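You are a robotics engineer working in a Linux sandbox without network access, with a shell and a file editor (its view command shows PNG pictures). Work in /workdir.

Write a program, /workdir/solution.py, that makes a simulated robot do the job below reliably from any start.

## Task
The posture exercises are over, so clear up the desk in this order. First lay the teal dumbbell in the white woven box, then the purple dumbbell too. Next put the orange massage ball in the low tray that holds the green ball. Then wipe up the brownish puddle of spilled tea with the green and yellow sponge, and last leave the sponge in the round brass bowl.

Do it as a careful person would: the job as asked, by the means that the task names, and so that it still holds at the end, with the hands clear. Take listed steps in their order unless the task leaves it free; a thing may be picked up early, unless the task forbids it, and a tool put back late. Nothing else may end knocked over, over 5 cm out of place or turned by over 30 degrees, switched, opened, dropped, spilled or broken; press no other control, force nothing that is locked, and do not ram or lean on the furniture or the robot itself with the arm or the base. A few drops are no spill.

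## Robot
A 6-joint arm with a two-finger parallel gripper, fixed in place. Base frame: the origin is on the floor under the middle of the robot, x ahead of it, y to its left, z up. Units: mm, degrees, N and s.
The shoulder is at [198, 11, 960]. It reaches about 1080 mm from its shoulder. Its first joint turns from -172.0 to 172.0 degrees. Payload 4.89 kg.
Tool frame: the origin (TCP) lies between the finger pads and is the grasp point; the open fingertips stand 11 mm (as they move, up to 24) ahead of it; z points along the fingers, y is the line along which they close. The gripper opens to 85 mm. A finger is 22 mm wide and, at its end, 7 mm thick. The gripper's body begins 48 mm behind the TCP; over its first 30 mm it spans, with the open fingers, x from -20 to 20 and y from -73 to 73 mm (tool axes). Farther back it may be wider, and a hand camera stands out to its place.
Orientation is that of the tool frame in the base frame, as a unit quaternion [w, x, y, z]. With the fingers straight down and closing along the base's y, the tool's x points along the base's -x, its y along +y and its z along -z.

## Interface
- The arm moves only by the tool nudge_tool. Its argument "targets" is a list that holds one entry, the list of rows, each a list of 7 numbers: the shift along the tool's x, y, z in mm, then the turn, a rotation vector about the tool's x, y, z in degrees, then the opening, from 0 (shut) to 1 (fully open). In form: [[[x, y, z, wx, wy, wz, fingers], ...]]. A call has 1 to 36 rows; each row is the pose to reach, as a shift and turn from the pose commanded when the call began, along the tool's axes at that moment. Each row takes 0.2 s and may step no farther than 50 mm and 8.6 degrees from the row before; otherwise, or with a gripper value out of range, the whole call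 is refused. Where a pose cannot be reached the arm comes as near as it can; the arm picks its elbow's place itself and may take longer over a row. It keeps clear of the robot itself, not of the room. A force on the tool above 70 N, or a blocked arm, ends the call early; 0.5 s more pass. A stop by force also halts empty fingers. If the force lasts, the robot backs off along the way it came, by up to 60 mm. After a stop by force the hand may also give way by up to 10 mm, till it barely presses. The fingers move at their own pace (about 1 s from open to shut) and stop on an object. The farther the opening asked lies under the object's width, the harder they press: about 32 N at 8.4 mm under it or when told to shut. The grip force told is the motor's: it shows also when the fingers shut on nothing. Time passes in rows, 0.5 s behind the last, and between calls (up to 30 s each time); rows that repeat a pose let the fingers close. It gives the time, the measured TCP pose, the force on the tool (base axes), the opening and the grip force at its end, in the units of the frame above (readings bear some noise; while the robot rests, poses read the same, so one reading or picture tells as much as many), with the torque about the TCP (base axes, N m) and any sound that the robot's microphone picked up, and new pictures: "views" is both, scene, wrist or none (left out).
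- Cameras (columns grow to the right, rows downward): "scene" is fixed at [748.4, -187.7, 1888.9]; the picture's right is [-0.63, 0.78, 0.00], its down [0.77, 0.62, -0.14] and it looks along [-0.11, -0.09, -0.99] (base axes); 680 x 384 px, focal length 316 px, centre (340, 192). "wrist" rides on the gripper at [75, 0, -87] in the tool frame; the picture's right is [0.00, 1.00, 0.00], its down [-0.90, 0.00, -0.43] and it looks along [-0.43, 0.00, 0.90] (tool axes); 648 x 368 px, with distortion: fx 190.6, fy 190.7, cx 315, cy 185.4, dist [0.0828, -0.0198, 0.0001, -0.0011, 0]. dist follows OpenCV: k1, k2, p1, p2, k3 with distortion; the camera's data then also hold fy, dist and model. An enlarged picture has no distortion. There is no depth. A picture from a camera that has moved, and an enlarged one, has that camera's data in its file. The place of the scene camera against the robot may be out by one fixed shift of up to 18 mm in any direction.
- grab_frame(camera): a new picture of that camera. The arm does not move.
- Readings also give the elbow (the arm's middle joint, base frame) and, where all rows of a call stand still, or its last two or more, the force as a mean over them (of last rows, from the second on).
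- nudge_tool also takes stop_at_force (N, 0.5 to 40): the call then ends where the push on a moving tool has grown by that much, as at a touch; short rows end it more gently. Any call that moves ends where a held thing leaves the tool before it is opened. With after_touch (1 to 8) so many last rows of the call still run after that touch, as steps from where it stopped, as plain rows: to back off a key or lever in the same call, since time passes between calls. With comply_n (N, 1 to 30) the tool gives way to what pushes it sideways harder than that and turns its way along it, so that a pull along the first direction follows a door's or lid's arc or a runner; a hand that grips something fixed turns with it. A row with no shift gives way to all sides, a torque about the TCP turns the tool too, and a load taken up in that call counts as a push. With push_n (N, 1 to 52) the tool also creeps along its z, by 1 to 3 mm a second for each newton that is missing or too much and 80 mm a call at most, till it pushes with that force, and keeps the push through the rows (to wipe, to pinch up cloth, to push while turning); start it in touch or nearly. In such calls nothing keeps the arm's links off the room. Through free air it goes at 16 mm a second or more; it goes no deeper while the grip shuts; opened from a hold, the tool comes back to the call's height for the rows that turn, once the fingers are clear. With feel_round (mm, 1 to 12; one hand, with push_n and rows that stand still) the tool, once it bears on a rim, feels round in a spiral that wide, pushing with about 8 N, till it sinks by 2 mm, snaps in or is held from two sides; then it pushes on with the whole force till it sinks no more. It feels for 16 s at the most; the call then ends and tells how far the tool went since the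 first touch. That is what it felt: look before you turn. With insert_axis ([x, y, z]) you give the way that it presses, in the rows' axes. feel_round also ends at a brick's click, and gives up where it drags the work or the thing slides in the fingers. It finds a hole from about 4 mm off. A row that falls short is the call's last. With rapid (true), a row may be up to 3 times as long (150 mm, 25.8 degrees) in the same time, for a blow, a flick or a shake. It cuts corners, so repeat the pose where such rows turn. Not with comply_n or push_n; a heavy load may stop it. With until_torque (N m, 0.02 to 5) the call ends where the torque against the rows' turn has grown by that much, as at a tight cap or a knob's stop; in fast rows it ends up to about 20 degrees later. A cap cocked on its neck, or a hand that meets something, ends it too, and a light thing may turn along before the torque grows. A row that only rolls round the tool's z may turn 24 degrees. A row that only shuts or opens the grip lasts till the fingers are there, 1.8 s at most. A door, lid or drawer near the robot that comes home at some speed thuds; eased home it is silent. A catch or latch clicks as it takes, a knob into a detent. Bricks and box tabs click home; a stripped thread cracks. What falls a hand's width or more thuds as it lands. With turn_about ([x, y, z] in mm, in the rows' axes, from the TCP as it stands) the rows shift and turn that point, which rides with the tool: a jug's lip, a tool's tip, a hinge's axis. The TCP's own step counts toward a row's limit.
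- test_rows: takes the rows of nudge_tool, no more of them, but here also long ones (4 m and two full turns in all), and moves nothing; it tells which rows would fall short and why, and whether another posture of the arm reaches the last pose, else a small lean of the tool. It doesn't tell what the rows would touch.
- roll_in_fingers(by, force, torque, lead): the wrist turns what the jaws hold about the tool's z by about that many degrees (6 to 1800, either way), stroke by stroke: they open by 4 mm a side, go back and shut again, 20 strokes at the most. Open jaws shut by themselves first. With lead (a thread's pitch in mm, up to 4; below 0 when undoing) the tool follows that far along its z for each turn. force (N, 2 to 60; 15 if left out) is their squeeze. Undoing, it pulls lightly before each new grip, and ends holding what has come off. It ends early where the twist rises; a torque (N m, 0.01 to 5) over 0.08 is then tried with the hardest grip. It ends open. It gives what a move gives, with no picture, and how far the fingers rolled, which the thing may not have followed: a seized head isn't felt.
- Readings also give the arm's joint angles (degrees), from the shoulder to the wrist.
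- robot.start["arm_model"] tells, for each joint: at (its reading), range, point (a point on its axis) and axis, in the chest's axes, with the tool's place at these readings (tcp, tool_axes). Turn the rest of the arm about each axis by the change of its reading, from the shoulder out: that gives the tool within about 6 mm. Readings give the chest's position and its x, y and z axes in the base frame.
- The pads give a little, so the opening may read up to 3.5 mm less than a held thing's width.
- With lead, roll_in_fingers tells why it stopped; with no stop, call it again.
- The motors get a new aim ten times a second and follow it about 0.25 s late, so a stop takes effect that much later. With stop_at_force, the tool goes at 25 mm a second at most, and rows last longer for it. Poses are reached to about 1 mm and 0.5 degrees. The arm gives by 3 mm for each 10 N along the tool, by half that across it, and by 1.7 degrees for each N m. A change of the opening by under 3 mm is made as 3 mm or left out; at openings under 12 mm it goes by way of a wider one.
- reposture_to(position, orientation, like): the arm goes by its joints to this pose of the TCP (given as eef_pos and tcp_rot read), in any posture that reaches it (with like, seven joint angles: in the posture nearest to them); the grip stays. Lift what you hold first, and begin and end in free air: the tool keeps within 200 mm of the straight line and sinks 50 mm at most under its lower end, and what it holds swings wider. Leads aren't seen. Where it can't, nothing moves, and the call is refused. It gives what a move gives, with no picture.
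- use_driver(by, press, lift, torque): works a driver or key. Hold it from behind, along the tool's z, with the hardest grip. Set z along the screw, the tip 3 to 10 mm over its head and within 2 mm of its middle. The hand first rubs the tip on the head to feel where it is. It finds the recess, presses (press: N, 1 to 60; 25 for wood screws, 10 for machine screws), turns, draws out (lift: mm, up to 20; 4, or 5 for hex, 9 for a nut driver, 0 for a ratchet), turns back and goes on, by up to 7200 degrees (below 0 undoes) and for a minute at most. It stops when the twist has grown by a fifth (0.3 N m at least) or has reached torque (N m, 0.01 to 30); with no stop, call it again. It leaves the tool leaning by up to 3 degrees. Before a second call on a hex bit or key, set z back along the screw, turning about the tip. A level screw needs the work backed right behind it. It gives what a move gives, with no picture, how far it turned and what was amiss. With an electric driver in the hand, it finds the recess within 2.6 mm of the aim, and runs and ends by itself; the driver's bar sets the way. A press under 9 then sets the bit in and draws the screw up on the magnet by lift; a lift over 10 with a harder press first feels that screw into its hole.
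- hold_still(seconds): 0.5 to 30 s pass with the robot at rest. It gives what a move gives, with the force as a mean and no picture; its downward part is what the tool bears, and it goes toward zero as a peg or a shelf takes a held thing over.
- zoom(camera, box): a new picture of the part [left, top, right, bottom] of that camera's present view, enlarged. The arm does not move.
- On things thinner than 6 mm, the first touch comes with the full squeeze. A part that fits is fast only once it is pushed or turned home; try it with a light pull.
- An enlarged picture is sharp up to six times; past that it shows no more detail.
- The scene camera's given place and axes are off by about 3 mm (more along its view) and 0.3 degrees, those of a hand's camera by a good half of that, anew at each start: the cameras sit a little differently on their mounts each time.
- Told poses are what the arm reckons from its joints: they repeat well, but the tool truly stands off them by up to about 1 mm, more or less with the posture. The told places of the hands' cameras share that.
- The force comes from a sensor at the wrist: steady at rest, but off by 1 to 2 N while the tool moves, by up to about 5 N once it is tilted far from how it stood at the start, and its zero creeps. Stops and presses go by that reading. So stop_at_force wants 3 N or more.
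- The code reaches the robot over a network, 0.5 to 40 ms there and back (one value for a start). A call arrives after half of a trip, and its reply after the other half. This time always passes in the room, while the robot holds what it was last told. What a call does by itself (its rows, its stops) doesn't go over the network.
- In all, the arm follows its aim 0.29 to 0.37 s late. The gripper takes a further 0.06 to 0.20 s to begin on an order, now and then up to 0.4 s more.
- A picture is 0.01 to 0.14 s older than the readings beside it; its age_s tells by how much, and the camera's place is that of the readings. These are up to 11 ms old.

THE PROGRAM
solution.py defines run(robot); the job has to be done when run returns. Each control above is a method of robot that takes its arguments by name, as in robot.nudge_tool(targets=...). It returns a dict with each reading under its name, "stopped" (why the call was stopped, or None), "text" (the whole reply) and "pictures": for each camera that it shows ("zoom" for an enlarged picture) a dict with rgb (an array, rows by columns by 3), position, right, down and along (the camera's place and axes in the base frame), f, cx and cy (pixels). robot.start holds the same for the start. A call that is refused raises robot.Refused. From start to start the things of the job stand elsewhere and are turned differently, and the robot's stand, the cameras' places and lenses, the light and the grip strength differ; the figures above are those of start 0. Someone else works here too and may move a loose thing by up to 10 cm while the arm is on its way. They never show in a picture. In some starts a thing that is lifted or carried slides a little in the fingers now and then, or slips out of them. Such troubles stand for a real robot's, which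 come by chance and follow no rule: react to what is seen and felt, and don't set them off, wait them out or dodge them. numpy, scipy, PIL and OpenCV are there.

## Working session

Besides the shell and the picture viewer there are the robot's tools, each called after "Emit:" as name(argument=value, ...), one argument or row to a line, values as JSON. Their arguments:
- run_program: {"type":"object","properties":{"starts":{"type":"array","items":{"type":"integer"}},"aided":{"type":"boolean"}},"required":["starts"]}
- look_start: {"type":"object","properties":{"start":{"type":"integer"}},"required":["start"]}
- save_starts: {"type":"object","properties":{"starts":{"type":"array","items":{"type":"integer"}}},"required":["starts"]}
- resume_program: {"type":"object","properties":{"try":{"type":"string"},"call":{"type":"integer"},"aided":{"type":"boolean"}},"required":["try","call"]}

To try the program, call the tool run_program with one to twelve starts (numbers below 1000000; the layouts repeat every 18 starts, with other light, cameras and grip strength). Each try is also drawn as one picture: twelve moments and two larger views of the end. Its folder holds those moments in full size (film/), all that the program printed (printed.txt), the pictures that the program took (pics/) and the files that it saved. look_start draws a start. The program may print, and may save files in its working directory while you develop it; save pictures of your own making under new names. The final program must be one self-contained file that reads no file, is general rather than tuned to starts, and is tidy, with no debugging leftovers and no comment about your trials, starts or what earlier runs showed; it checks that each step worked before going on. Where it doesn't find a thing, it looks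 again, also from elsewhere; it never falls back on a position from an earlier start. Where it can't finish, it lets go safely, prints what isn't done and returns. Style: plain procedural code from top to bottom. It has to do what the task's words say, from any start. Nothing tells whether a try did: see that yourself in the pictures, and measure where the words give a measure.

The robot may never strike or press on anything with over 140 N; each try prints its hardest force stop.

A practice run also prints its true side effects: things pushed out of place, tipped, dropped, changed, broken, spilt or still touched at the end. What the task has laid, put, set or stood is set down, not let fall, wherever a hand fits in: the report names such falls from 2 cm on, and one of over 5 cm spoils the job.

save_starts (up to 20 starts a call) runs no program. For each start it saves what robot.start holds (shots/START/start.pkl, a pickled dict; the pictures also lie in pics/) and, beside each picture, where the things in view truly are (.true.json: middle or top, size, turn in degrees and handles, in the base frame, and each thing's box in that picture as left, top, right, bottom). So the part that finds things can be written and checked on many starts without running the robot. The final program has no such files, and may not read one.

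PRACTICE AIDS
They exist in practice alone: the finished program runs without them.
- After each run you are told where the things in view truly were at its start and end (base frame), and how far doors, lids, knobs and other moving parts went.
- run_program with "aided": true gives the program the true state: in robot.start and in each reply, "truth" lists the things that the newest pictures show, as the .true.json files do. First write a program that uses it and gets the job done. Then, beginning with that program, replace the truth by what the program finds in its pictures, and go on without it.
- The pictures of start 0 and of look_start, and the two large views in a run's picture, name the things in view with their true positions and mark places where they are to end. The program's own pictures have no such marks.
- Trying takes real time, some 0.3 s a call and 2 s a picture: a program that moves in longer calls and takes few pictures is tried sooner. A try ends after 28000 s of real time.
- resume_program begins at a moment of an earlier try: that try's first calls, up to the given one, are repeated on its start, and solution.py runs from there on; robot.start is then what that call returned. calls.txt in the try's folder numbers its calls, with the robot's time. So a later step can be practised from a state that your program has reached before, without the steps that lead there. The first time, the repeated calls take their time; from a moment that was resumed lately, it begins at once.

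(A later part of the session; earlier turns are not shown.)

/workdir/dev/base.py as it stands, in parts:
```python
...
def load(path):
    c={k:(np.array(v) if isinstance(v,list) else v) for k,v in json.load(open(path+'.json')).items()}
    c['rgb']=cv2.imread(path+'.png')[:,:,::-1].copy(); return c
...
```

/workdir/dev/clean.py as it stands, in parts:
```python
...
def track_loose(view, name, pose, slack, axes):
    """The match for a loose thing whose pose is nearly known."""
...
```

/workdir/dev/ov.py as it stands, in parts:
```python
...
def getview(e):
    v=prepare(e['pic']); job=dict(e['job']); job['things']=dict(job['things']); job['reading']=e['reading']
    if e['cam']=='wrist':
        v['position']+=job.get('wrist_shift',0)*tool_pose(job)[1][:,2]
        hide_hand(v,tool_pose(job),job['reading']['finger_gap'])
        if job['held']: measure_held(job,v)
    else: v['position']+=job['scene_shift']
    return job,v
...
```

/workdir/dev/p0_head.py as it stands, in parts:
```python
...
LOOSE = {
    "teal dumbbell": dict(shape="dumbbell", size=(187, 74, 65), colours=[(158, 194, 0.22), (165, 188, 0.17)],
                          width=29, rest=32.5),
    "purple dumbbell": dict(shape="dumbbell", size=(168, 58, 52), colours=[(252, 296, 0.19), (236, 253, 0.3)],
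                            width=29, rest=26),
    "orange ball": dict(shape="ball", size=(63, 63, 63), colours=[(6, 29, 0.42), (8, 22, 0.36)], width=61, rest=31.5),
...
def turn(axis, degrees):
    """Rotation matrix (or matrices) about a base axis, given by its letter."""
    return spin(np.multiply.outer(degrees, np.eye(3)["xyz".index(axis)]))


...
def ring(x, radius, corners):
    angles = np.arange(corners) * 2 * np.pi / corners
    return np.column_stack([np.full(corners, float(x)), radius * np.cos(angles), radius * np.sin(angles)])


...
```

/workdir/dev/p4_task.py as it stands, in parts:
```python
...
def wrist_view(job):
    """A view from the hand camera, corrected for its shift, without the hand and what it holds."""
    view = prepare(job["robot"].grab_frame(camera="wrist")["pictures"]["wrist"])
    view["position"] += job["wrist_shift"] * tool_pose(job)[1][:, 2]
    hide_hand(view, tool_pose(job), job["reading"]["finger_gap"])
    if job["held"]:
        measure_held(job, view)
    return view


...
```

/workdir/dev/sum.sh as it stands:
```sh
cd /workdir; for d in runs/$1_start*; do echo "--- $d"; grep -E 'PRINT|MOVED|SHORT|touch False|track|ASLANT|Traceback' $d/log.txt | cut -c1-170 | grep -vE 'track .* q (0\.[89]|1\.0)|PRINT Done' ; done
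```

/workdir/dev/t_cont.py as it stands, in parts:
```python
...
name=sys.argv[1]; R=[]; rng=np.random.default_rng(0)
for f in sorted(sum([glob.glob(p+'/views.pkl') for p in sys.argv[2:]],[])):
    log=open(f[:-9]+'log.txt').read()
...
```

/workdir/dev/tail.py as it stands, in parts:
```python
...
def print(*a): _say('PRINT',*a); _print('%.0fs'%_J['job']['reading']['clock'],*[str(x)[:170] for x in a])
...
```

Emit:
run_program(
  starts=[18,19,20,21,22,23,24,25,26,27,28,29],
  aided=true,
)

```text
start 18: the program ran to its end; ended at 280 s after 147 calls; force stops 0; side effects: none; picture: runs/012_start18/film.png
truly, at the start (base frame, mm): dumbbell middle [673.0, -210.0, 748.0], turned 10.0 degrees; woven box middle [669.0, -585.0, 782.0], turned -86.0 degrees; dumbbell middle [702.0, -370.0, 741.0], turned -9.0 degrees; massage ball middle [776.0, -96.0, 746.0], turned 72.0 degrees; ball tray top [905.0, -188.0, 721.0], turned -85.0 degrees; sponge middle [636.0, -99.0, 731.0]; medium metal bowl middle [859.0, 85.0, 748.0], turned 33.0 degrees
truly, at the end (base frame, mm): dumbbell middle [664.0, -536.0, 756.0], turned 5.0 degrees; woven box middle [669.0, -585.0, 782.0], turned -86.0 degrees; dumbbell middle [671.0, -645.0, 749.0], turned -11.0 degrees; massage ball middle [900.0, -154.0, 752.0], turned 40.0 degrees; ball tray top [905.0, -188.0, 721.0], turned -85.0 degrees; sponge middle [859.0, 82.0, 747.0]; medium metal bowl middle [859.0, 85.0, 748.0], turned 33.0 degrees
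truly, parts that move: timer dial turns from 0 (shut) to 270 (open) degrees: 0 at the start, 0 to 0 on the way, 0 at the end; start key slides from 0 (shut) to 2 (open) mm: -0 at the start, -0 to -0 on the way, -0 at the end
279s Done.

start 19: the program ran to its end; ended at 382 s after 196 calls; force stops 0; side effects: none; picture: runs/012_start19/film.png
truly, at the start (base frame, mm): dumbbell middle [667.0, -224.0, 748.0], turned -172.0 degrees; woven box middle [720.0, -600.0, 782.0], turned -90.0 degrees; dumbbell middle [750.0, -369.0, 741.0], turned 3.0 degrees; massage ball middle [801.0, -68.0, 746.0], turned -56.0 degrees; ball tray top [922.0, -198.0, 721.0], turned -89.0 degrees; sponge middle [645.0, -87.0, 731.0]; medium metal bowl middle [982.0, 89.0, 748.0], turned -2.0 degrees
truly, at the end (base frame, mm): dumbbell middle [722.0, -524.0, 756.0], turned 0.0 degrees; woven box middle [720.0, -600.0, 782.0], turned -90.0 degrees; dumbbell middle [711.0, -606.0, 749.0], turned -1.0 degrees; massage ball middle [920.0, -161.0, 752.0], turned -22.0 degrees; ball tray top [922.0, -198.0, 721.0], turned -89.0 degrees; sponge middle [981.0, 87.0, 747.0]; medium metal bowl middle [982.0, 89.0, 748.0], turned -2.0 degrees
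truly, parts that move: timer dial turns from 0 (shut) to 270 (open) degrees: 0 at the start, 0 to 0 on the way, 0 at the end; start key slides from 0 (shut) to 2 (open) mm: -0 at the start, -0 to -0 on the way, -0 at the end
35s lay the teal dumbbell in the box: stopped in row 5: the held thing left the tool; the commanded pose is now the measured one
381s Done.

start 20: the program ran to its end; ended at 315 s after 169 calls; force stops 0; side effects: none; picture: runs/012_start20/film.png
truly, at the start (base frame, mm): dumbbell middle [623.0, -209.0, 748.0], turned -12.0 degrees; woven box middle [670.0, -550.0, 782.0], turned -90.0 degrees; dumbbell middle [660.0, -320.0, 741.0], turned 0.0 degrees; massage ball middle [781.0, -73.0, 746.0], turned 84.0 degrees; ball tray top [910.0, -127.0, 721.0], turned 94.0 degrees; sponge middle [631.0, -73.0, 731.0]; medium metal bowl middle [837.0, 117.0, 748.0], turned 177.0 degrees
truly, at the end (base frame, mm): dumbbell middle [670.0, -499.0, 756.0], turned 0.0 degrees; woven box middle [670.0, -550.0, 782.0], turned -90.0 degrees; dumbbell middle [677.0, -608.0, 749.0], turned -1.0 degrees; massage ball middle [913.0, -166.0, 752.0], turned -26.0 degrees; ball tray top [910.0, -127.0, 721.0], turned 94.0 degrees; sponge middle [837.0, 117.0, 746.0]; medium metal bowl middle [837.0, 117.0, 748.0], turned 177.0 degrees
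truly, parts that move: timer dial turns from 0 (shut) to 270 (open) degrees: 0 at the start, 0 to 0 on the way, 0 at the end; start key slides from 0 (shut) to 2 (open) mm: -0 at the start, -0 to -0 on the way, -0 at the end; left pedal turns from 0 (shut) to 360 (open) degrees: -0 at the start, -0 to -0 on the way, -0 at the end
65s lay the purple dumbbell in the box: stopped in row 5: the held thing left the tool; the commanded pose is now the measured one
314s Done.

start 21: the program ran to its end; ended at 278 s after 143 calls; force stops 0; side effects: none; picture: runs/012_start21/film.png
truly, at the start (base frame, mm): dumbbell middle [660.0, -200.0, 748.0], turned 0.0 degrees; woven box middle [670.0, -550.0, 782.0], turned -90.0 degrees; dumbbell middle [635.0, -311.0, 741.0], turned 163.0 degrees; massage ball middle [723.0, 1.0, 746.0], turned 108.0 degrees; ball tray top [910.0, -120.0, 721.0], turned -90.0 degrees; sponge middle [647.0, -107.0, 731.0]; medium metal bowl middle [804.0, 153.0, 748.0], turned 88.0 degrees
truly, at the end (base frame, mm): dumbbell middle [669.0, -501.0, 756.0], turned 0.0 degrees; woven box middle [670.0, -550.0, 782.0], turned -90.0 degrees; dumbbell middle [678.0, -601.0, 749.0], turned 166.0 degrees; massage ball middle [906.0, -85.0, 752.0], turned 81.0 degrees; ball tray top [910.0, -120.0, 721.0], turned -90.0 degrees; sponge middle [803.0, 150.0, 747.0]; medium metal bowl middle [804.0, 153.0, 748.0], turned 88.0 degrees
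truly, parts that move: timer dial turns from 0 (shut) to 270 (open) degrees: 0 at the start, 0 to 0 on the way, 0 at the end; start key slides from 0 (shut) to 2 (open) mm: -0 at the start, -0 to -0 on the way, -0 at the end; left pedal turns from 0 (shut) to 360 (open) degrees: -0 at the start, -0 to -0 on the way, -0 at the end
276s Done.

start 22: the program ran to its end; ended at 276 s after 146 calls; force stops 0; side effects: none; picture: runs/012_start22/film.png
truly, at the start (base frame, mm): dumbbell middle [675.0, -153.0, 748.0], turned 170.0 degrees; woven box middle [666.0, -485.0, 782.0], turned 85.0 degrees; dumbbell middle [632.0, -270.0, 741.0], turned -174.0 degrees; massage ball middle [750.0, 25.0, 746.0], turned 46.0 degrees; ball tray top [910.0, -70.0, 721.0], turned -90.0 degrees; sponge middle [579.0, -15.0, 731.0]; medium metal bowl middle [891.0, 204.0, 748.0], turned 127.0 degrees
truly, at the end (base frame, mm): dumbbell middle [671.0, -436.0, 756.0], turned 176.0 degrees; woven box middle [666.0, -485.0, 782.0], turned 85.0 degrees; dumbbell middle [669.0, -536.0, 749.0], turned 175.0 degrees; massage ball middle [909.0, -34.0, 752.0], turned 12.0 degrees; ball tray top [910.0, -70.0, 721.0], turned -90.0 degrees; sponge middle [892.0, 202.0, 747.0]; medium metal bowl middle [891.0, 204.0, 748.0], turned 127.0 degrees
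truly, parts that move: timer dial turns from 0 (shut) to 270 (open) degrees: 0 at the start, 0 to 0 on the way, 0 at the end; start key slides from 0 (shut) to 2 (open) mm: -0 at the start, -0 to -0 on the way, -0 at the end
274s Done.

start 23: the program ran to its end; ended at 270 s after 146 calls; force stops 0; side effects: none; picture: runs/012_start23/film.png
truly, at the start (base frame, mm): dumbbell middle [665.0, -173.0, 748.0], turned 173.0 degrees; woven box middle [620.0, -550.0, 782.0], turned -90.0 degrees; dumbbell middle [647.0, -306.0, 741.0], turned -6.0 degrees; massage ball middle [702.0, 19.0, 746.0], turned 102.0 degrees; ball tray top [860.0, -120.0, 721.0], turned -90.0 degrees; sponge middle [574.0, -38.0, 731.0]; medium metal bowl middle [866.0, 187.0, 748.0], turned -2.0 degrees
truly, at the end (base frame, mm): dumbbell middle [618.0, -495.0, 756.0], turned -180.0 degrees; woven box middle [620.0, -550.0, 782.0], turned -90.0 degrees; dumbbell middle [627.0, -577.0, 749.0], turned 0.0 degrees; massage ball middle [860.0, -82.0, 752.0], turned 66.0 degrees; ball tray top [860.0, -120.0, 721.0], turned -90.0 degrees; sponge middle [869.0, 186.0, 746.0]; medium metal bowl middle [866.0, 187.0, 748.0], turned -2.0 degrees
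truly, parts that move: timer dial turns from 0 (shut) to 270 (open) degrees: 0 at the start, 0 to 0 on the way, 0 at the end; start key slides from 0 (shut) to 2 (open) mm: -0 at the start, -0 to -0 on the way, -0 at the end
269s Done.

start 24: the program ran to its end; ended at 276 s after 146 calls; force stops 0; side effects: none; picture: runs/012_start24/film.png
truly, at the start (base frame, mm): dumbbell middle [610.0, -200.0, 748.0], turned 0.0 degrees; woven box middle [620.0, -550.0, 782.0], turned -90.0 degrees; dumbbell middle [610.0, -320.0, 741.0], turned 0.0 degrees; massage ball middle [649.0, -116.0, 746.0], turned 96.0 degrees; ball tray top [839.0, -144.0, 721.0], turned 89.0 degrees; sponge middle [555.0, -13.0, 731.0]; medium metal bowl middle [809.0, 164.0, 748.0], turned 16.0 degrees
truly, at the end (base frame, mm): dumbbell middle [621.0, -496.0, 756.0], turned -1.0 degrees; woven box middle [620.0, -550.0, 782.0], turned -90.0 degrees; dumbbell middle [628.0, -579.0, 749.0], turned 1.0 degrees; massage ball middle [835.0, -178.0, 752.0], turned 143.0 degrees; ball tray top [839.0, -144.0, 721.0], turned 89.0 degrees; sponge middle [812.0, 164.0, 746.0]; medium metal bowl middle [809.0, 164.0, 748.0], turned 16.0 degrees
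truly, parts that move: timer dial turns from 0 (shut) to 270 (open) degrees: 0 at the start, 0 to 0 on the way, 0 at the end; start key slides from 0 (shut) to 2 (open) mm: -0 at the start, -0 to -0 on the way, -0 at the end
275s Done.

start 25: the program ran to its end; ended at 281 s after 152 calls; force stops 0; side effects: none; picture: runs/012_start25/film.png
truly, at the start (base frame, mm): dumbbell middle [699.0, -211.0, 748.0], turned 168.0 degrees; woven box middle [670.0, -550.0, 782.0], turned -90.0 degrees; dumbbell middle [660.0, -320.0, 741.0], turned 0.0 degrees; massage ball middle [777.0, -103.0, 746.0], turned 100.0 degrees; ball tray top [902.0, -74.0, 721.0], turned 94.0 degrees; sponge middle [650.0, -26.0, 731.0]; medium metal bowl middle [925.0, 170.0, 748.0], turned 107.0 degrees
truly, at the end (base frame, mm): dumbbell middle [670.0, -500.0, 756.0], turned 180.0 degrees; woven box middle [670.0, -550.0, 782.0], turned -90.0 degrees; dumbbell middle [676.0, -592.0, 749.0], turned 1.0 degrees; massage ball middle [904.0, -110.0, 752.0], turned 152.0 degrees; ball tray top [902.0, -74.0, 721.0], turned 94.0 degrees; sponge middle [926.0, 166.0, 746.0]; medium metal bowl middle [925.0, 170.0, 748.0], turned 107.0 degrees
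truly, parts that move: timer dial turns from 0 (shut) to 270 (open) degrees: 0 at the start, 0 to 0 on the way, 0 at the end; start key slides from 0 (shut) to 2 (open) mm: -0 at the start, -0 to -0 on the way, -0 at the end
280s Done.

start 26: the program ran to its end; ended at 268 s after 142 calls; force stops 0; side effects: none; picture: runs/012_start26/film.png
truly, at the start (base frame, mm): dumbbell middle [665.0, -223.0, 748.0], turned 169.0 degrees; woven box middle [670.0, -550.0, 782.0], turned -90.0 degrees; dumbbell middle [725.0, -331.0, 741.0], turned 175.0 degrees; massage ball middle [766.0, 7.0, 746.0], turned -108.0 degrees; ball tray top [910.0, -120.0, 721.0], turned -90.0 degrees; sponge middle [651.0, -61.0, 731.0]; medium metal bowl middle [1010.0, 148.0, 748.0], turned -102.0 degrees
truly, at the end (base frame, mm): dumbbell middle [670.0, -498.0, 756.0], turned 180.0 degrees; woven box middle [670.0, -550.0, 782.0], turned -90.0 degrees; dumbbell middle [668.0, -601.0, 749.0], turned 165.0 degrees; massage ball middle [907.0, -84.0, 752.0], turned -157.0 degrees; ball tray top [910.0, -120.0, 721.0], turned -90.0 degrees; sponge middle [1013.0, 145.0, 747.0]; medium metal bowl middle [1010.0, 148.0, 748.0], turned -102.0 degrees
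truly, parts that move: timer dial turns from 0 (shut) to 270 (open) degrees: 0 at the start, 0 to 0 on the way, 0 at the end; start key slides from 0 (shut) to 2 (open) mm: -0 at the start, -0 to -0 on the way, -0 at the end
267s Done.

start 27: the program ran to its end; ended at 272 s after 140 calls; force stops 0; side effects: none; picture: runs/012_start27/film.png
truly, at the start (base frame, mm): dumbbell middle [694.0, -173.0, 748.0], turned 174.0 degrees; woven box middle [670.0, -550.0, 782.0], turned -90.0 degrees; dumbbell middle [660.0, -320.0, 741.0], turned 0.0 degrees; massage ball middle [737.0, -34.0, 746.0], turned -126.0 degrees; ball tray top [910.0, -120.0, 721.0], turned -90.0 degrees; sponge middle [577.0, -48.0, 731.0]; medium metal bowl middle [879.0, 156.0, 748.0], turned 55.0 degrees
truly, at the end (base frame, mm): dumbbell middle [669.0, -497.0, 756.0], turned 180.0 degrees; woven box middle [670.0, -550.0, 782.0], turned -90.0 degrees; dumbbell middle [678.0, -589.0, 749.0], turned 0.0 degrees; massage ball middle [908.0, -84.0, 752.0], turned -164.0 degrees; ball tray top [910.0, -120.0, 721.0], turned -90.0 degrees; sponge middle [881.0, 154.0, 746.0]; medium metal bowl middle [879.0, 156.0, 748.0], turned 55.0 degrees
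truly, parts that move: timer dial turns from 0 (shut) to 270 (open) degrees: 0 at the start, 0 to 0 on the way, 0 at the end; start key slides from 0 (shut) to 2 (open) mm: -0 at the start, -0 to -0 on the way, -0 at the end
271s Done.

start 28: the program ran to its end; ended at 286 s after 146 calls; force stops 0; side effects: none; picture: runs/012_start28/film.png
truly, at the start (base frame, mm): dumbbell middle [660.0, -250.0, 748.0], turned 0.0 degrees; woven box middle [675.0, -726.0, 782.0], turned 89.0 degrees; dumbbell middle [683.0, -353.0, 741.0], turned 9.0 degrees; massage ball middle [698.0, -82.0, 746.0], turned 94.0 degrees; ball tray top [887.0, -188.0, 721.0], turned 111.0 degrees; sponge middle [587.0, -94.0, 731.0]; medium metal bowl middle [864.0, 75.0, 748.0], turned 1.0 degrees
truly, at the end (base frame, mm): dumbbell middle [675.0, -673.0, 756.0], turned 179.0 degrees; woven box middle [675.0, -726.0, 782.0], turned 89.0 degrees; dumbbell middle [684.0, -779.0, 749.0], turned -15.0 degrees; massage ball middle [899.0, -220.0, 752.0], turned 148.0 degrees; ball tray top [887.0, -188.0, 721.0], turned 111.0 degrees; sponge middle [865.0, 74.0, 746.0]; medium metal bowl middle [864.0, 75.0, 748.0], turned 1.0 degrees
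truly, parts that move: timer dial turns from 0 (shut) to 270 (open) degrees: 0 at the start, 0 to 0 on the way, 0 at the end; start key slides from 0 (shut) to 2 (open) mm: -0 at the start, -0 to -0 on the way, -0 at the end
285s Done.

start 29: the program ran to its end; ended at 309 s after 149 calls; force stops 0; side effects: none; picture: runs/012_start29/film.png
truly, at the start (base frame, mm): dumbbell middle [660.0, -200.0, 748.0], turned 0.0 degrees; woven box middle [670.0, -550.0, 782.0], turned -90.0 degrees; dumbbell middle [631.0, -317.0, 741.0], turned -25.0 degrees; massage ball middle [750.0, -70.0, 746.0], turned -90.0 degrees; ball tray top [882.0, -54.0, 721.0], turned -112.0 degrees; sponge middle [650.0, -40.0, 731.0]; medium metal bowl middle [841.0, 169.0, 748.0], turned 10.0 degrees
truly, at the end (base frame, mm): dumbbell middle [650.0, -573.0, 756.0], turned 89.0 degrees; woven box middle [670.0, -550.0, 782.0], turned -90.0 degrees; dumbbell middle [726.0, -596.0, 749.0], turned 87.0 degrees; massage ball middle [896.0, -19.0, 752.0], turned -84.0 degrees; ball tray top [882.0, -54.0, 721.0], turned -112.0 degrees; sponge middle [841.0, 163.0, 746.0]; medium metal bowl middle [841.0, 169.0, 748.0], turned 10.0 degrees
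truly, parts that move: timer dial turns from 0 (shut) to 270 (open) degrees: 0 at the start, 0 to 0 on the way, 0 at the end; start key slides from 0 (shut) to 2 (open) mm: -0 at the start, -0 to -0 on the way, -0 at the end
308s Done.
```

```bash
cd /workdir; sh dev/sum.sh 012
```

```text
--- runs/012_start18
--- runs/012_start19
 14.2 TRUTH MOVED teal dumbbell [ 667. -224.  748.] -> [ 696. -303.  748.]
 16.9 #9  track teal dumbbell q 0.00 [0. 0. 0.] err [-26.8  79.1  -0.5] 1.2 tilt 0
 34.9 PRINT lay the teal dumbbell in the box: stopped in row 5: the held thing left the tool; the commanded pose is now the measured one
 80.2 #45 touch False at [ 721.7 -646.1  765.9] lean 29 j6 -46 spare 29 dz 74.2 F [0.5, -0.1, -21.5]
--- runs/012_start20
 64.6 PRINT lay the purple dumbbell in the box: stopped in row 5: the held thing left the tool; the commanded pose is now the measured one
--- runs/012_start21
--- runs/012_start22
--- runs/012_start23
 51.6 TRUTH MOVED purple dumbbell [ 647. -306.  741.] -> [ 639. -245.  741.]
 54.3 #29  track purple dumbbell q 0.00 [0. 0. 0.] err [  7.6 -57.7   0. ] 5.9 tilt 0
 54.3 TRUTH MOVED purple dumbbell [ 639. -245.  741.] -> [ 634. -210.  741.]
--- runs/012_start24
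--- runs/012_start25
 53.9 TRUTH MOVED purple dumbbell [ 660. -320.  741.] -> [ 703. -277.  741.]
 56.7 #30  track purple dumbbell q 0.00 [0. 0. 0.] err [-45.2 -44.7   0. ] -0.0 tilt 0
 56.7 TRUTH MOVED purple dumbbell [ 703. -277.  741.] -> [ 713. -267.  741.]
--- runs/012_start26
239.9 #129  track sponge q 0.74 [ 0.3 -1.3  0. ] err [-1.2  3.3  2.5] 1.5 tilt 0
253.2 #135  track sponge q 0.75 [ 18.6 -10.9   7.7] err [12.7 -7.8  2.8] 0.3 tilt 0
--- runs/012_start27
--- runs/012_start28
--- runs/012_start29
 75.1 #31  loose teal dumbbell q 0.82 s 0.55 [ 640.7 -578.4  780.5] err [-9.3 -5.4 24.5] 3.7 tilt 0 ASLANT 19
```

```bash
cd /workdir && awk '$1<175' runs/012_start19/log.txt | grep -vE 'loose (orange|green|sponge)|track|cont (bowl|tray)' | cut -c1-190 | sed -n 8,200p; echo; awk '$1<95' runs/012_start29/log.txt | grep -vE 'loose (orange|green|sponge)|track|cont (bowl|tray)' | cut -c1-190
```

```text
 14.2 #7  loose teal dumbbell q 0.96 s 0.95 [ 669.2 -223.9  747.5] err [ 2.2  0.1 -0.5] 0.2 tilt 0 
 14.2 #7  loose purple dumbbell q 0.96 s 0.65 [ 753.2 -369.2  741. ] err [ 3.2 -0.2  0. ] -0.8 tilt 0 
 14.2 plan grasp teal dumbbell at [ 670.2 -223.7  753.4] lean 10 j6 -37 spare 232 58.0 0.7s
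 14.2 TRUTH MOVED teal dumbbell [ 667. -224.  748.] -> [ 696. -303.  748.]
 18.9 plan grasp teal dumbbell at [ 670.2 -223.7  753.4] lean 10 j6 -37 spare 232 58.0 1.1s
 18.9 #11  loose teal dumbbell q 0.95 s 0.69 [ 698.7 -302.2  747.5] err [ 2.7  0.8 -0.5] -0.5 tilt 0 
 18.9 #11  loose purple dumbbell q 0.95 s 0.65 [ 753.7 -369.3  741. ] err [ 3.7 -0.3  0. ] -0.4 tilt 0 
 18.9 plan grasp teal dumbbell at [ 700.3 -296.   758.8] lean 30 j6 -32 spare 228 58.0 0.6s
 23.0 #13  loose teal dumbbell q 0.96 s 0.94 [ 698.3 -302.5  747.5] err [ 2.3  0.5 -0.5] -0.6 tilt 0 
 23.0 #13  loose purple dumbbell q 0.93 s 0.72 [ 752.6 -370.2  741. ] err [ 2.6 -1.2  0. ] -0.5 tilt 0 
 23.0 plan grasp teal dumbbell at [ 699.9 -296.2  758.8] lean 30 j6 -32 spare 229 58.0 0.5s
 31.6 #18 fingers 0 28.8 29.8 F [1.5, -1.8, -1.6] [700.6, -296.1, 759.1]
 33.6 #20 STOP stopped in row 5: the held thing left the tool; the commanded pose is now the measured one [701.1, -295.7, 850.0] F [0.5, 0.5, -2.2] gap 0.0 8.2
 34.9 PRINT lay the teal dumbbell in the box: stopped in row 5: the held thing left the tool; the commanded pose is now the measured one
 43.3 #24  cont box q 0.61 s 1.00 [ 720.1 -599.9  715. ] err [0.1 0.1] -0.0 tilt 0
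 43.3 #24  loose teal dumbbell q 0.87 s 1.04 [ 701.5 -312.9  747.5] err [ 2.5 -0.9 -0.5] -0.6 tilt 60 
 43.3 #24  loose purple dumbbell q 0.84 s 1.04 [ 752.4 -368.1  741. ] err [1.4 0.9 0. ] 0.3 tilt 0 
 43.3 plan grasp teal dumbbell at [ 703.2 -306.7  758.8] lean 30 j6 -31 spare 220 46.0 0.6s
 49.6 #27  loose teal dumbbell q 0.97 s 0.94 [ 701.7 -312.   747.5] err [ 2.7  0.  -0.5] -0.1 tilt 60 
 49.6 #27  loose purple dumbbell q 0.87 s 0.65 [ 753.9 -370.2  741. ] err [ 2.9 -1.2  0. ] -0.4 tilt 0 
 49.6 plan grasp teal dumbbell at [ 703.3 -305.8  758.8] lean 30 j6 -32 spare 221 46.0 0.6s
 58.2 #32 fingers 0 28.8 29.7 F [0.6, 2.4, -2.3] [702.9, -305.5, 758.8]
 69.2 #38  held teal dumbbell in tool [-0.3 -0.  13.5] pitch 9.1 roll -27.1 err [ 1.9 -0.8 -1. ] -0.4 tilt 60 gap 28.8 29.8 F [0.1, 0.1, -21.8]
 69.2 #38  cont box q 0.54 s 0.16 [ 722.3 -598.2  715. ] err [2.3 1.8] -0.3 tilt 0
 69.2 #38  loose purple dumbbell -
 71.3 #40  held teal dumbbell in tool [-0.3 -0.  12.4] pitch 9.6 roll -27.5 err [2.  0.3 0.2] -0.2 tilt 60 gap 28.8 29.6 F [0.6, -0.1, -21.8]
 71.3 #40  cont box q 0.86 s 0.31 [ 720.1 -600.   715. ] err [ 0.1 -0. ] -0.0 tilt 0
 71.3 #40  loose purple dumbbell -
 73.4 #42  held teal dumbbell in tool [-0.1 -0.  11.8] pitch 10.2 roll -27.2 err [2.8 0.5 0.9] 0.1 tilt 60 gap 28.8 29.9 F [0.3, -0.4, -21.6]
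 73.4 #42  cont box q 0.89 s 0.47 [ 720.4 -601.4  715. ] err [ 0.4 -1.4] -0.8 tilt 0
 73.4 #42  loose purple dumbbell q 0.95 s 0.81 [ 753.8 -369.6  741. ] err [ 2.8 -0.6  0. ] 0.5 tilt 0 
 76.0 #44 STOP stopped in row 18: the force on the tool changed by as much as was asked; the commanded pose now lies on the row's line, as far al [721.4, -646.0, 840.1] F [0.5, -0.1, -21.5] 
 80.2 #45  held teal dumbbell in tool [-0.9 -0.  17.6] pitch 9.7 roll -32.1 err [2.1 0.  1.5] -0.7 tilt 64 gap 28.8 30.3 F [0.5, -0.1, -21.5]
 80.2 #45  cont box q 0.66 s 0.20 [ 723.3 -596.7  715. ] err [3.3 3.3] -0.5 tilt 0
 80.2 #45 touch False at [ 721.7 -646.1  765.9] lean 29 j6 -46 spare 29 dz 74.2 F [0.5, -0.1, -21.5]
 93.0 #50  held teal dumbbell in tool [-2.5 -0.  13.5] pitch 12.4 roll -31.9 err [-4.9 -1.9  4.1] 0.7 tilt 64 gap 28.8 30.4 F [-0.6, 0.6, -17.0]
 93.0 #50  cont box q 0.46 s 0.18 [ 717.8 -598.3  715. ] err [-2.2  1.7] -0.0 tilt 0
 93.0 #50  loose purple dumbbell q 0.50 s 0.50 [ 706.3 -351.5  741. ] err [-44.7  17.5   0. ] -0.0 tilt 0 
 96.2 #52  held teal dumbbell in tool [-2.1 -0.  15.2] pitch 11.6 roll -30.9 err [-3.7 -1.2  2.4] 0.5 tilt 64 gap 28.8 29.9 F [-0.8, 0.9, -16.9]
 96.2 #52  cont box q 0.73 s 0.31 [ 716.9 -593.6  715. ] err [-3.1  6.4] 0.5 tilt 0
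 96.2 #52  loose purple dumbbell -
 98.2 #54  held teal dumbbell in tool [-2.3 -0.  13.5] pitch 11.7 roll -27.5 err [-4.1 -2.1  4.3] 1.2 tilt 64 gap 28.8 29.8 F [-0.8, 0.7, -17.4]
 98.2 #54  cont box q 0.82 s 0.54 [ 717.9 -594.1  715. ] err [-2.1  5.9] -0.0 tilt 0
 98.2 #54  loose purple dumbbell -
108.0 #57 STOP stopped in row 9: the force on the tool changed by as much as was asked; the commanded pose now lies on the row's line, as far alo [717.8, -530.9, 777.2] F [-0.4, 0.8, -15.0] 
110.5 #58  held teal dumbbell in tool [-3.1 -0.  22.2] pitch 10.6 roll -34.1 err [-2.7  0.5  0.4] -1.9 tilt 66 gap 28.8 29.9 F [-0.4, 0.8, -15.0]
110.5 #58 touch True at [ 717.4 -530.4  767.7] lean 30 j6 124 spare 31 dz 9.5 F [-0.4, 0.8, -15.0]
113.4 #59 fingers 46 45.6 0.1 F [-1.3, 0.6, 2.4] [717.3, -530.2, 777.4]
118.7 #62  cont box q 0.83 s 0.59 [ 717.9 -596.8  715. ] err [-2.1  3.2] -0.0 tilt 0
118.7 #62  loose teal dumbbell q 0.97 s 0.81 [ 720.1 -522.5  756. ] err [-1.9  1.5  0. ] -0.4 tilt 60 
118.7 #62  loose purple dumbbell q 0.80 s 0.95 [ 749.6 -366.4  741. ] err [-1.4  2.6  0. ] 0.6 tilt 0 
118.7 == lay the teal dumbbell in the box None
118.7 plan grasp purple dumbbell at [ 749.6 -366.4  747. ] lean 0 j6 140 spare 139 58.0 0.8s
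122.5 #64  loose teal dumbbell -
122.5 #64  loose purple dumbbell q 0.95 s 0.91 [ 749.1 -366.9  741. ] err [-1.9  2.1  0. ] 0.4 tilt 0 
122.5 plan grasp purple dumbbell at [ 749.1 -366.9  747. ] lean 0 j6 140 spare 139 58.0 0.6s
131.8 #69 fingers 0 28.5 29.9 F [0.4, -2.5, 1.9] [749.5, -368.1, 747.4]
140.2 #74  held purple dumbbell in tool [-1.2  0.   4.2] pitch -2.3 roll -2.1 err [-2.9 -0.1  2.2] -0.0 tilt 1 gap 28.5 29.3 F [-0.2, 0.7, -9.3]
140.2 #74  cont box q 0.74 s 0.48 [ 716.4 -596.9  715. ] err [-3.6  3.1] 0.0 tilt 0
140.2 #74  loose teal dumbbell q 0.97 s 0.70 [ 720. -522.  756.] err [-2.  2.  0.] -0.5 tilt 60 
148.3 #77 STOP stopped in row 11: the force on the tool changed by as much as was asked; the commanded pose now lies on the row's line, as far al [709.1, -606.6, 757.1] F [0.3, 1.2, -8.0] ga
151.1 #78  held purple dumbbell in tool [-1.5  0.   2.5] pitch -3.3 roll -1.3 err [-3.3 -0.5  3.6] -0.0 tilt 2 gap 28.5 30.2 F [0.3, 1.2, -8.0]
151.1 #78 touch True at [ 709.5 -607.   752.9] lean 3 j6 128 spare 31 dz 4.2 F [0.3, 1.2, -8.0]
153.3 #79 fingers 46 45.9 0.1 F [-0.4, 0.4, 0.2] [709.1, -606.7, 757.5]
158.3 #82  cont box q 0.71 s 0.81 [ 718.6 -596.9  715. ] err [-1.4  3.1] -0.0 tilt 0
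158.3 #82  loose teal dumbbell q 0.96 s 0.91 [ 719.8 -522.7  756. ] err [-2.2  1.3  0. ] -0.6 tilt 60 
158.3 #82  loose purple dumbbell q 0.95 s 0.92 [ 709.7 -604.5  749.5] err [-1.3  1.5  0.5] -0.1 tilt 0 
158.3 == lay the purple dumbbell in the box None
158.3 plan grasp orange ball at [803.2 -69.3 750.5] lean 0 j6 162 spare 174 85.0 0.2s
164.1 plan grasp orange ball at [799.7 -66.7 750.5] lean 0 j6 155 spare 178 85.0 0.2s
165.8 plan grasp orange ball at [799.3 -67.  750.5] lean 0 j6 153 spare 178 85.0 0.2s
174.1 #91 fingers 0 57.9 26.4 F [-1.0, -0.2, 0.5] [799.5, -67.1, 750.1]

  5.5 #2  cont box q 0.67 s 1.00 [ 674.8 -540.1  715. ] err [4.8 9.9] -0.0 tilt 0
  5.5 #2  loose teal dumbbell q 0.90 s 0.97 [ 665.  -192.8  747.5] err [ 5.   7.2 -0.5] -0.1 tilt 0 
  5.5 #2  loose purple dumbbell q 0.92 s 0.97 [ 636.5 -308.5  741. ] err [5.5 8.5 0. ] 0.1 tilt 0 
  5.5 == look over the desk None
 11.4 calib [-6.3 -7.8  0. ] 715.0 wrist 5.4
 11.4 == measure the cameras None
 11.4 plan grasp teal dumbbell at [ 659.7 -200.7  753.4] lean 10 j6 -28 spare 247 58.0 0.8s
 14.7 #7  loose teal dumbbell q 0.90 s 0.95 [ 659.5 -201.7  747.5] err [-0.5 -1.7 -0.5] 0.2 tilt 0 
 14.7 #7  loose purple dumbbell q 0.93 s 0.92 [ 630.1 -317.7  741. ] err [-0.9 -0.7  0. ] -0.0 tilt 0 
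 14.7 plan grasp teal dumbbell at [ 660.5 -201.7  753.4] lean 10 j6 -29 spare 246 58.0 0.6s
 23.5 #12 fingers 0 28.4 29.8 F [-0.3, 3.0, 0.2] [660.5, -200.3, 753.3]
 32.2 #17  held teal dumbbell in tool [ 0.5  0.  10.5] pitch 9.8 roll 0.6 err [-1.5 -0.  -5.1] -0.0 tilt 0 gap 28.4 29.4 F [0.3, 1.2, -19.9]
 32.2 #17  cont box q 0.79 s 0.40 [ 700.3 -575.4  715. ] err [ 30.3 -25.4] -89.9 tilt 0
 32.2 #17  loose purple dumbbell q 0.77 s 0.92 [ 630.3 -325.   741. ] err [-0.7 -8.   0. ] 0.9 tilt 0 
 35.3 #19  held teal dumbbell in tool [ 0.4 -0.  10.2] pitch 10.4 roll 1.1 err [-1.2 -0.5 -4.1] 0.1 tilt 0 gap 28.4 29.4 F [0.2, 0.5, -20.4]
 35.3 #19  cont box q 0.66 s 0.39 [ 699.6 -575.4  715. ] err [ 29.6 -25.4] -89.4 tilt 0
 35.3 #19  loose purple dumbbell q 0.84 s 0.94 [ 630.1 -324.3  741. ] err [-0.9 -7.3  0. ] 0.7 tilt 0 
 37.5 #21  held teal dumbbell in tool [ 0.5 -0.  11.3] pitch 9.3 roll 0.4 err [-1.6 -0.2 -5.4] 0.4 tilt 1 gap 28.4 30.1 F [0.7, 1.1, -19.3]
 37.5 #21  cont box q 0.58 s 0.43 [ 699.6 -575.5  715. ] err [ 29.6 -25.5] 90.0 tilt 0
 37.5 #21  loose purple dumbbell -
 48.8 #24 STOP stopped in row 17: the force on the tool changed by as much as was asked; the commanded pose now lies on the row's line, as far al [649.6, -573.0, 761.4] F [0.1, -1.3, -15.2] 
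 52.6 #25  held teal dumbbell in tool [ 0.7 -0.   9.2] pitch 10.1 roll -1.2 err [-0.4 -2.2 -3.6] -0.4 tilt 0 gap 28.4 29.6 F [0.1, -1.3, -15.2]
 52.6 #25 touch True at [ 649.7 -573.1  766.6] lean 9 j6 -142 spare 122 dz -5.2 F [0.1, -1.3, -15.2]
 55.5 #26 fingers 46 46.0 0.0 F [0.3, -0.4, 1.0] [649.7, -573.2, 761.0]
 60.5 #29  cont box q 0.60 s 0.73 [ 669.7 -549.5  715. ] err [-0.3  0.5] 0.2 tilt 0
 60.5 #29  loose teal dumbbell q 0.91 s 0.96 [ 651.1 -575.3  756. ] err [ 1.1 -2.3  0. ] -0.3 tilt 0 
 60.5 #29  loose purple dumbbell -
 60.5 == lay the teal dumbbell in the box None
 60.5 plan grasp purple dumbbell at [ 628.  -323.4  753.8] lean 10 j6 -18 spare 311 58.0 8.9s
 75.1 #31  loose teal dumbbell q 0.82 s 0.55 [ 640.7 -578.4  780.5] err [-9.3 -5.4 24.5] 3.7 tilt 0 ASLANT 19
 75.1 #31  loose purple dumbbell q 0.90 s 0.88 [ 629.8 -318.6  741. ] err [-1.2 -1.6  0. ] 0.5 tilt 0 
 75.1 plan grasp purple dumbbell at [ 627.7 -317.7  753.8] lean 10 j6 -18 spare 314 58.0 10.0s
 93.5 #36 fingers 0 28.8 29.5 F [1.3, 2.1, 2.1] [628.3, -316.5, 753.3]
```

```bash
cd /workdir && python3 dev/ov.py 12.29:17,19,21,29,31,41
```

```text
(no output)
```

View /workdir/dev/t.png

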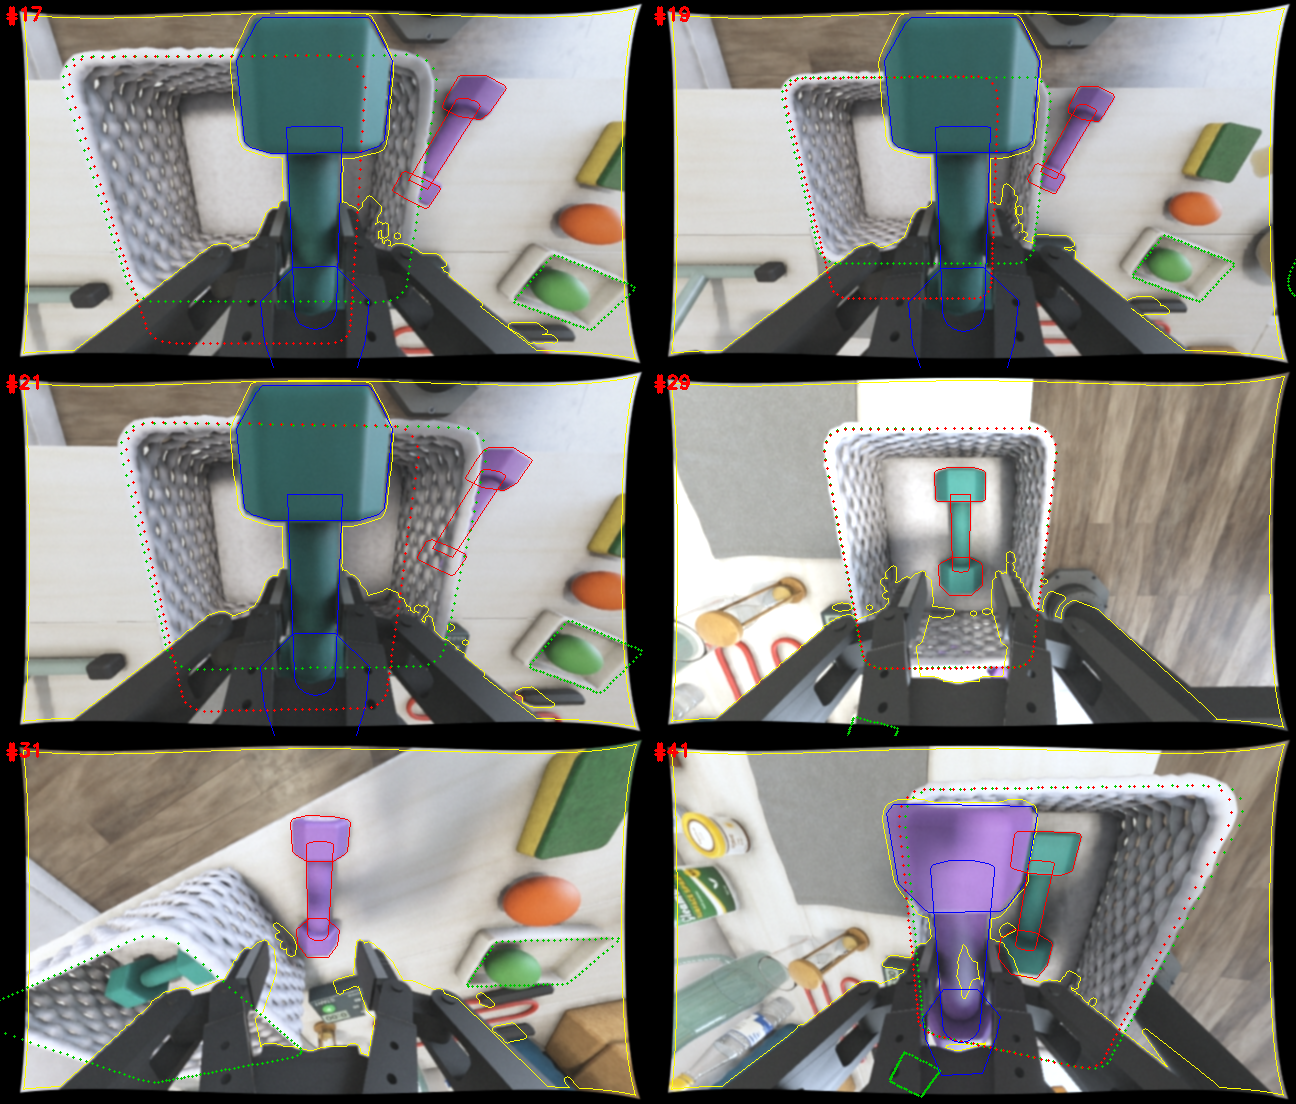

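```bash
cd /workdir && cat > dev/t_cal.py <<'E'
import sys,pickle,glob
sys.path.insert(0,'dev'); from ov import *
np.set_printoptions(precision=1,suppress=True,linewidth=200)
R=[]
for f in sorted(sum([glob.glob(p+'/views.pkl') for p in sys.argv[1:]],[])):
    V=[e for e in pickle.load(open(f,'rb')) if e['cam']=='wrist']; row=[]
    used=V[1]['job']['wrist_shift']
    # rises in the calibration view, the first approach view, the 70 mm view, the grasp view, the first held view
    def rise(e,name):
        e['job']['wrist_shift']=0.; e['job']['held']=None; job,v=getview(e); T=e['T'][name]
        P=(T[0]+[0,0,-.5 if 'teal' in name else 0],turn('z',T[1]))
        t=track_loose(v,name,P,(30,30,30,0,0,10),np.eye(3)); return t['pose'][0][2]-P[0][2] if t['quality']>.85 else np.nan
    H=next(e for e in V if e['job']['held']=='teal dumbbell'); i=V.index(H) if False else [k for k,e in enumerate(V) if e is H][0]
    row=[used,rise(V[0],'teal dumbbell'),rise(V[0],'purple dumbbell'),rise(V[0],'sponge'),rise(V[0],'orange ball'),rise(V[i-3],'teal dumbbell'),rise(V[i-2],'teal dumbbell'),rise(V[i-1],'teal dumbbell')]
    R.append(row); print(f[5:-10].ljust(12),np.array(row))
R=np.array(R); print('mean',np.nanmean(R,0),'sd',np.nanstd(R,0)); D=R-R[:,-1:]; print('minus close: mean',np.nanmean(D,0),'sd',np.nanstd(D,0))
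E
python3 dev/t_cal.py 'runs/009*' 'runs/01[012]*'
```

```text
009_start3   [-3.  -2.  -3.  15.5 -3.5 -3.7 -2.3 -0.9]
009_start6   [ 2.7  1.   2.7  nan -3.2  0.9  2.7  3.4]
010_start10  [-2.8 -1.4 -2.6 -1.4 -3.8 -2.5 -1.6 -0.2]
010_start11  [-2.5 -2.9 -2.5 13.2 -3.2 -4.8 -3.8 -2.5]
010_start12  [-1.3 -0.4 -1.3  nan -1.3 -1.2 -1.1  0.8]
010_start7   [-2.  -2.2 -2.  18.9 -3.8 -3.3 -2.3 -1.6]
010_start8   [-0.4 -0.8 -0.4  4.3 -3.5 -2.2 -1.6 -0.2]
010_start9   [-1.2  0.1 -0.2  nan -1.3 -0.4  0.5  1.6]
011_start1   [-3.8 -2.1 -3.8  1.4 -7.8 -5.5 -4.5 -2.9]
011_start13  [-3.8 -1.7 -3.8  nan -4.7 -4.1 -3.4 -2.3]
011_start14  [ 2.8 12.6  2.8  5.9 -3.7  0.1  1.2  2.9]
011_start15  [ 0.6  1.2  0.6 14.9 -2.2 -0.5  1.   2.7]
011_start16  [ 1.4  2.2  2.6  0.  -0.5  1.9  2.3  3.5]
011_start17  [-1.3 11.  -1.3 16.6 -4.8 -0.2  0.4  1.2]
011_start2   [-3.3 -0.7 -3.3  8.9 -0.  -2.7 -2.4 -0.8]
011_start4   [ 4.   1.   4.   3.8 -4.7 -0.   0.9  1.6]
011_start5   [ 0.4  0.9  1.7 18.1 -1.9 -0.   0.6  2.2]
012_start18  [-0.7 -1.6 -0.7  0.  -0.1 -2.8 -1.2 -0.1]
012_start19  [-1.9  3.3 -1.9  nan -5.4 -1.6 -1.3  0.3]
012_start20  [ 0.3  8.3  0.3 13.2 -1.7 -2.1 -0.1  1. ]
012_start21  [ 3.4  4.1  3.4 21.6  1.6  2.5  3.2  5.1]
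012_start22  [-3.2 -4.4 -2.1  4.7 -9.6 -5.7 -5.1 -3.6]
012_start23  [-1.  -0.2 -1.9 20.5 -4.8 -2.1 -1.1  0.6]
012_start24  [-2.5 -2.6 -2.4  4.9 -4.  -3.9 -2.8 -1.3]
012_start25  [1.4 0.4 1.4 8.2 2.1 0.2 0.3 2.3]
012_start26  [ 1.6  1.5  1.6  2.  -1.7 -1.7  0.1  1.6]
012_start27  [-0.7 -0.4 -0.9  nan -2.9 -0.7  0.7  1.5]
012_start28  [1.3 1.9 1.3 nan 0.4 0.4 1.7 3.4]
012_start29  [ 5.4  0.4  5.4 17.5 -2.6 -2.  -0.4  1.2]
mean [-0.3  0.9 -0.2  9.7 -2.8 -1.6 -0.7  0.7] sd [2.4 3.8 2.4 7.3 2.5 2.  2.1 2.1]
minus close: mean [-1.   0.2 -0.9  9.1 -3.6 -2.3 -1.4  0. ] sd [1.5 3.2 1.5 7.2 1.9 0.5 0.4 0. ]
```

```bash
cd /workdir && python3 -c "
import json
for t in json.load(open('shots/0/pics/000_scene.true.json'))['things']:
    if t['name']=='dumbbell': print({k:t[k] for k in t if k!='box'})
"
cat > dev/t_purple.py <<'E'
import sys,pickle,glob
sys.path.insert(0,'dev'); from ov import *
import ov
np.set_printoptions(precision=2,suppress=True,linewidth=200)
D={'teal dumbbell':[],'purple dumbbell':[]}
for f in sorted(glob.glob('runs/01[012]*/views.pkl'))[::2]:
    V=[e for e in pickle.load(open(f,'rb')) if e['cam']=='wrist']
    idx=lambda n:[k for k,e in enumerate(V) if e['job']['held']==n][0]
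    e=V[idx('teal dumbbell')-2]; e['job']['wrist_shift']=0.; job,v=getview(e); T=e['T']['teal dumbbell']; P=(T[0]-[0,0,.5],turn('z',T[1]))
    ws=track_loose(v,'teal dumbbell',P,(30,30,30,0,0,10),np.eye(3))['pose'][0][2]-P[0][2]+.5
    for n in D:
        for k in (3,2,1):
            e=V[idx(n)-k]; e['job']['wrist_shift']=ws; job,v=getview(e); T=e['T'][n]; D[n].append((k,v,(np.append(T[0][:2],715+LOOSE[n]['rest']),turn('z',T[1]))))
def parts_of(L,H,R,w,b):
    head=np.vstack([ring(H/2,R-b,6),ring(H/2+b,R,6),ring(L/2-b,R,6),ring(L/2,R-b,6)]); return [head,-head,np.vstack([ring(x,w/2,16) for x in (-H/2-10,H/2+10)])]
for n,base in (('teal dumbbell',[187,100,37.26,29,3]),('purple dumbbell',[168,100,29.5,29,3])):
    for var in [base]+[base[:i]+[base[i]+d]+base[i+1:] for i,ds in ((1,(-8,-4,4)),(2,(-1,1)),(3,(1.5,)),(4,(-2,))) for d in ds]:
        ov.convex_parts=lambda name:parts_of(*var)
        r=np.array([(k,(t:=ov.track_loose(v,n,P,(30,30,30,0,0,10),np.eye(3)))['quality'],t['pose'][0][2]-P[0][2]) for k,v,P in D[n]])
        print(n,var,[np.median(r[r[:,0]==k,1:],0).round(3).tolist() for k in (3,2,1)])
E
python3 dev/t_purple.py
```

```text
{'name': 'dumbbell', 'centre': [673.0, -210.0, 748.0], 'size': [187.0, 74.0, 65.0], 'yaw': 10.0, 'tilt': 0, 'foot_top_z': [715.0, 780.0], 'handles': [[673.0, -210.0, 748.0]]}
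{'name': 'dumbbell', 'centre': [702.0, -370.0, 741.0], 'size': [168.0, 58.0, 52.0], 'yaw': -9.0, 'tilt': 0, 'foot_top_z': [715.0, 767.0], 'handles': [[702.0, -370.0, 741.0]]}
teal dumbbell [187, 100, 37.26, 29, 3] [[0.971, -1.185], [0.975, -0.499], [0.978, 1.111]]
teal dumbbell [187, 92, 37.26, 29, 3] [[0.947, -0.944], [0.96, -0.464], [0.964, -0.257]]
teal dumbbell [187, 96, 37.26, 29, 3] [[0.96, -0.988], [0.974, -0.485], [0.981, -0.565]]
teal dumbbell [187, 104, 37.26, 29, 3] [[0.961, -1.322], [0.964, -0.532], [0.951, 3.25]]
teal dumbbell [187, 100, 36.26, 29, 3] [[0.97, 0.52], [0.967, 0.685], [0.971, 2.552]]
teal dumbbell [187, 100, 38.26, 29, 3] [[0.964, -2.676], [0.966, -1.591], [0.974, -0.208]]
teal dumbbell [187, 100, 37.26, 30.5, 3] [[0.964, -1.37], [0.969, -0.442], [0.971, 0.866]]
teal dumbbell [187, 100, 37.26, 29, 1] [[0.97, -2.797], [0.976, -2.204], [0.984, -0.32]]
purple dumbbell [168, 100, 29.5, 29, 3] [[0.965, -0.827], [0.968, -0.104], [0.971, 0.746]]
purple dumbbell [168, 92, 29.5, 29, 3] [[0.943, -0.667], [0.95, -0.299], [0.965, -1.493]]
purple dumbbell [168, 96, 29.5, 29, 3] [[0.957, -0.737], [0.964, -0.348], [0.979, -0.376]]
purple dumbbell [168, 104, 29.5, 29, 3] [[0.953, -0.974], [0.954, -0.095], [0.954, 1.486]]
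purple dumbbell [168, 100, 28.5, 29, 3] [[0.965, 1.16], [0.964, 1.774], [0.967, 1.996]]
purple dumbbell [168, 100, 30.5, 29, 3] [[0.955, -2.338], [0.959, -1.484], [0.959, -0.222]]
purple dumbbell [168, 100, 29.5, 30.5, 3] [[0.953, -1.238], [0.957, -0.428], [0.962, -0.07]]
purple dumbbell [168, 100, 29.5, 29, 1] [[0.962, -2.107], [0.967, -1.345], [0.976, -0.262]]
```

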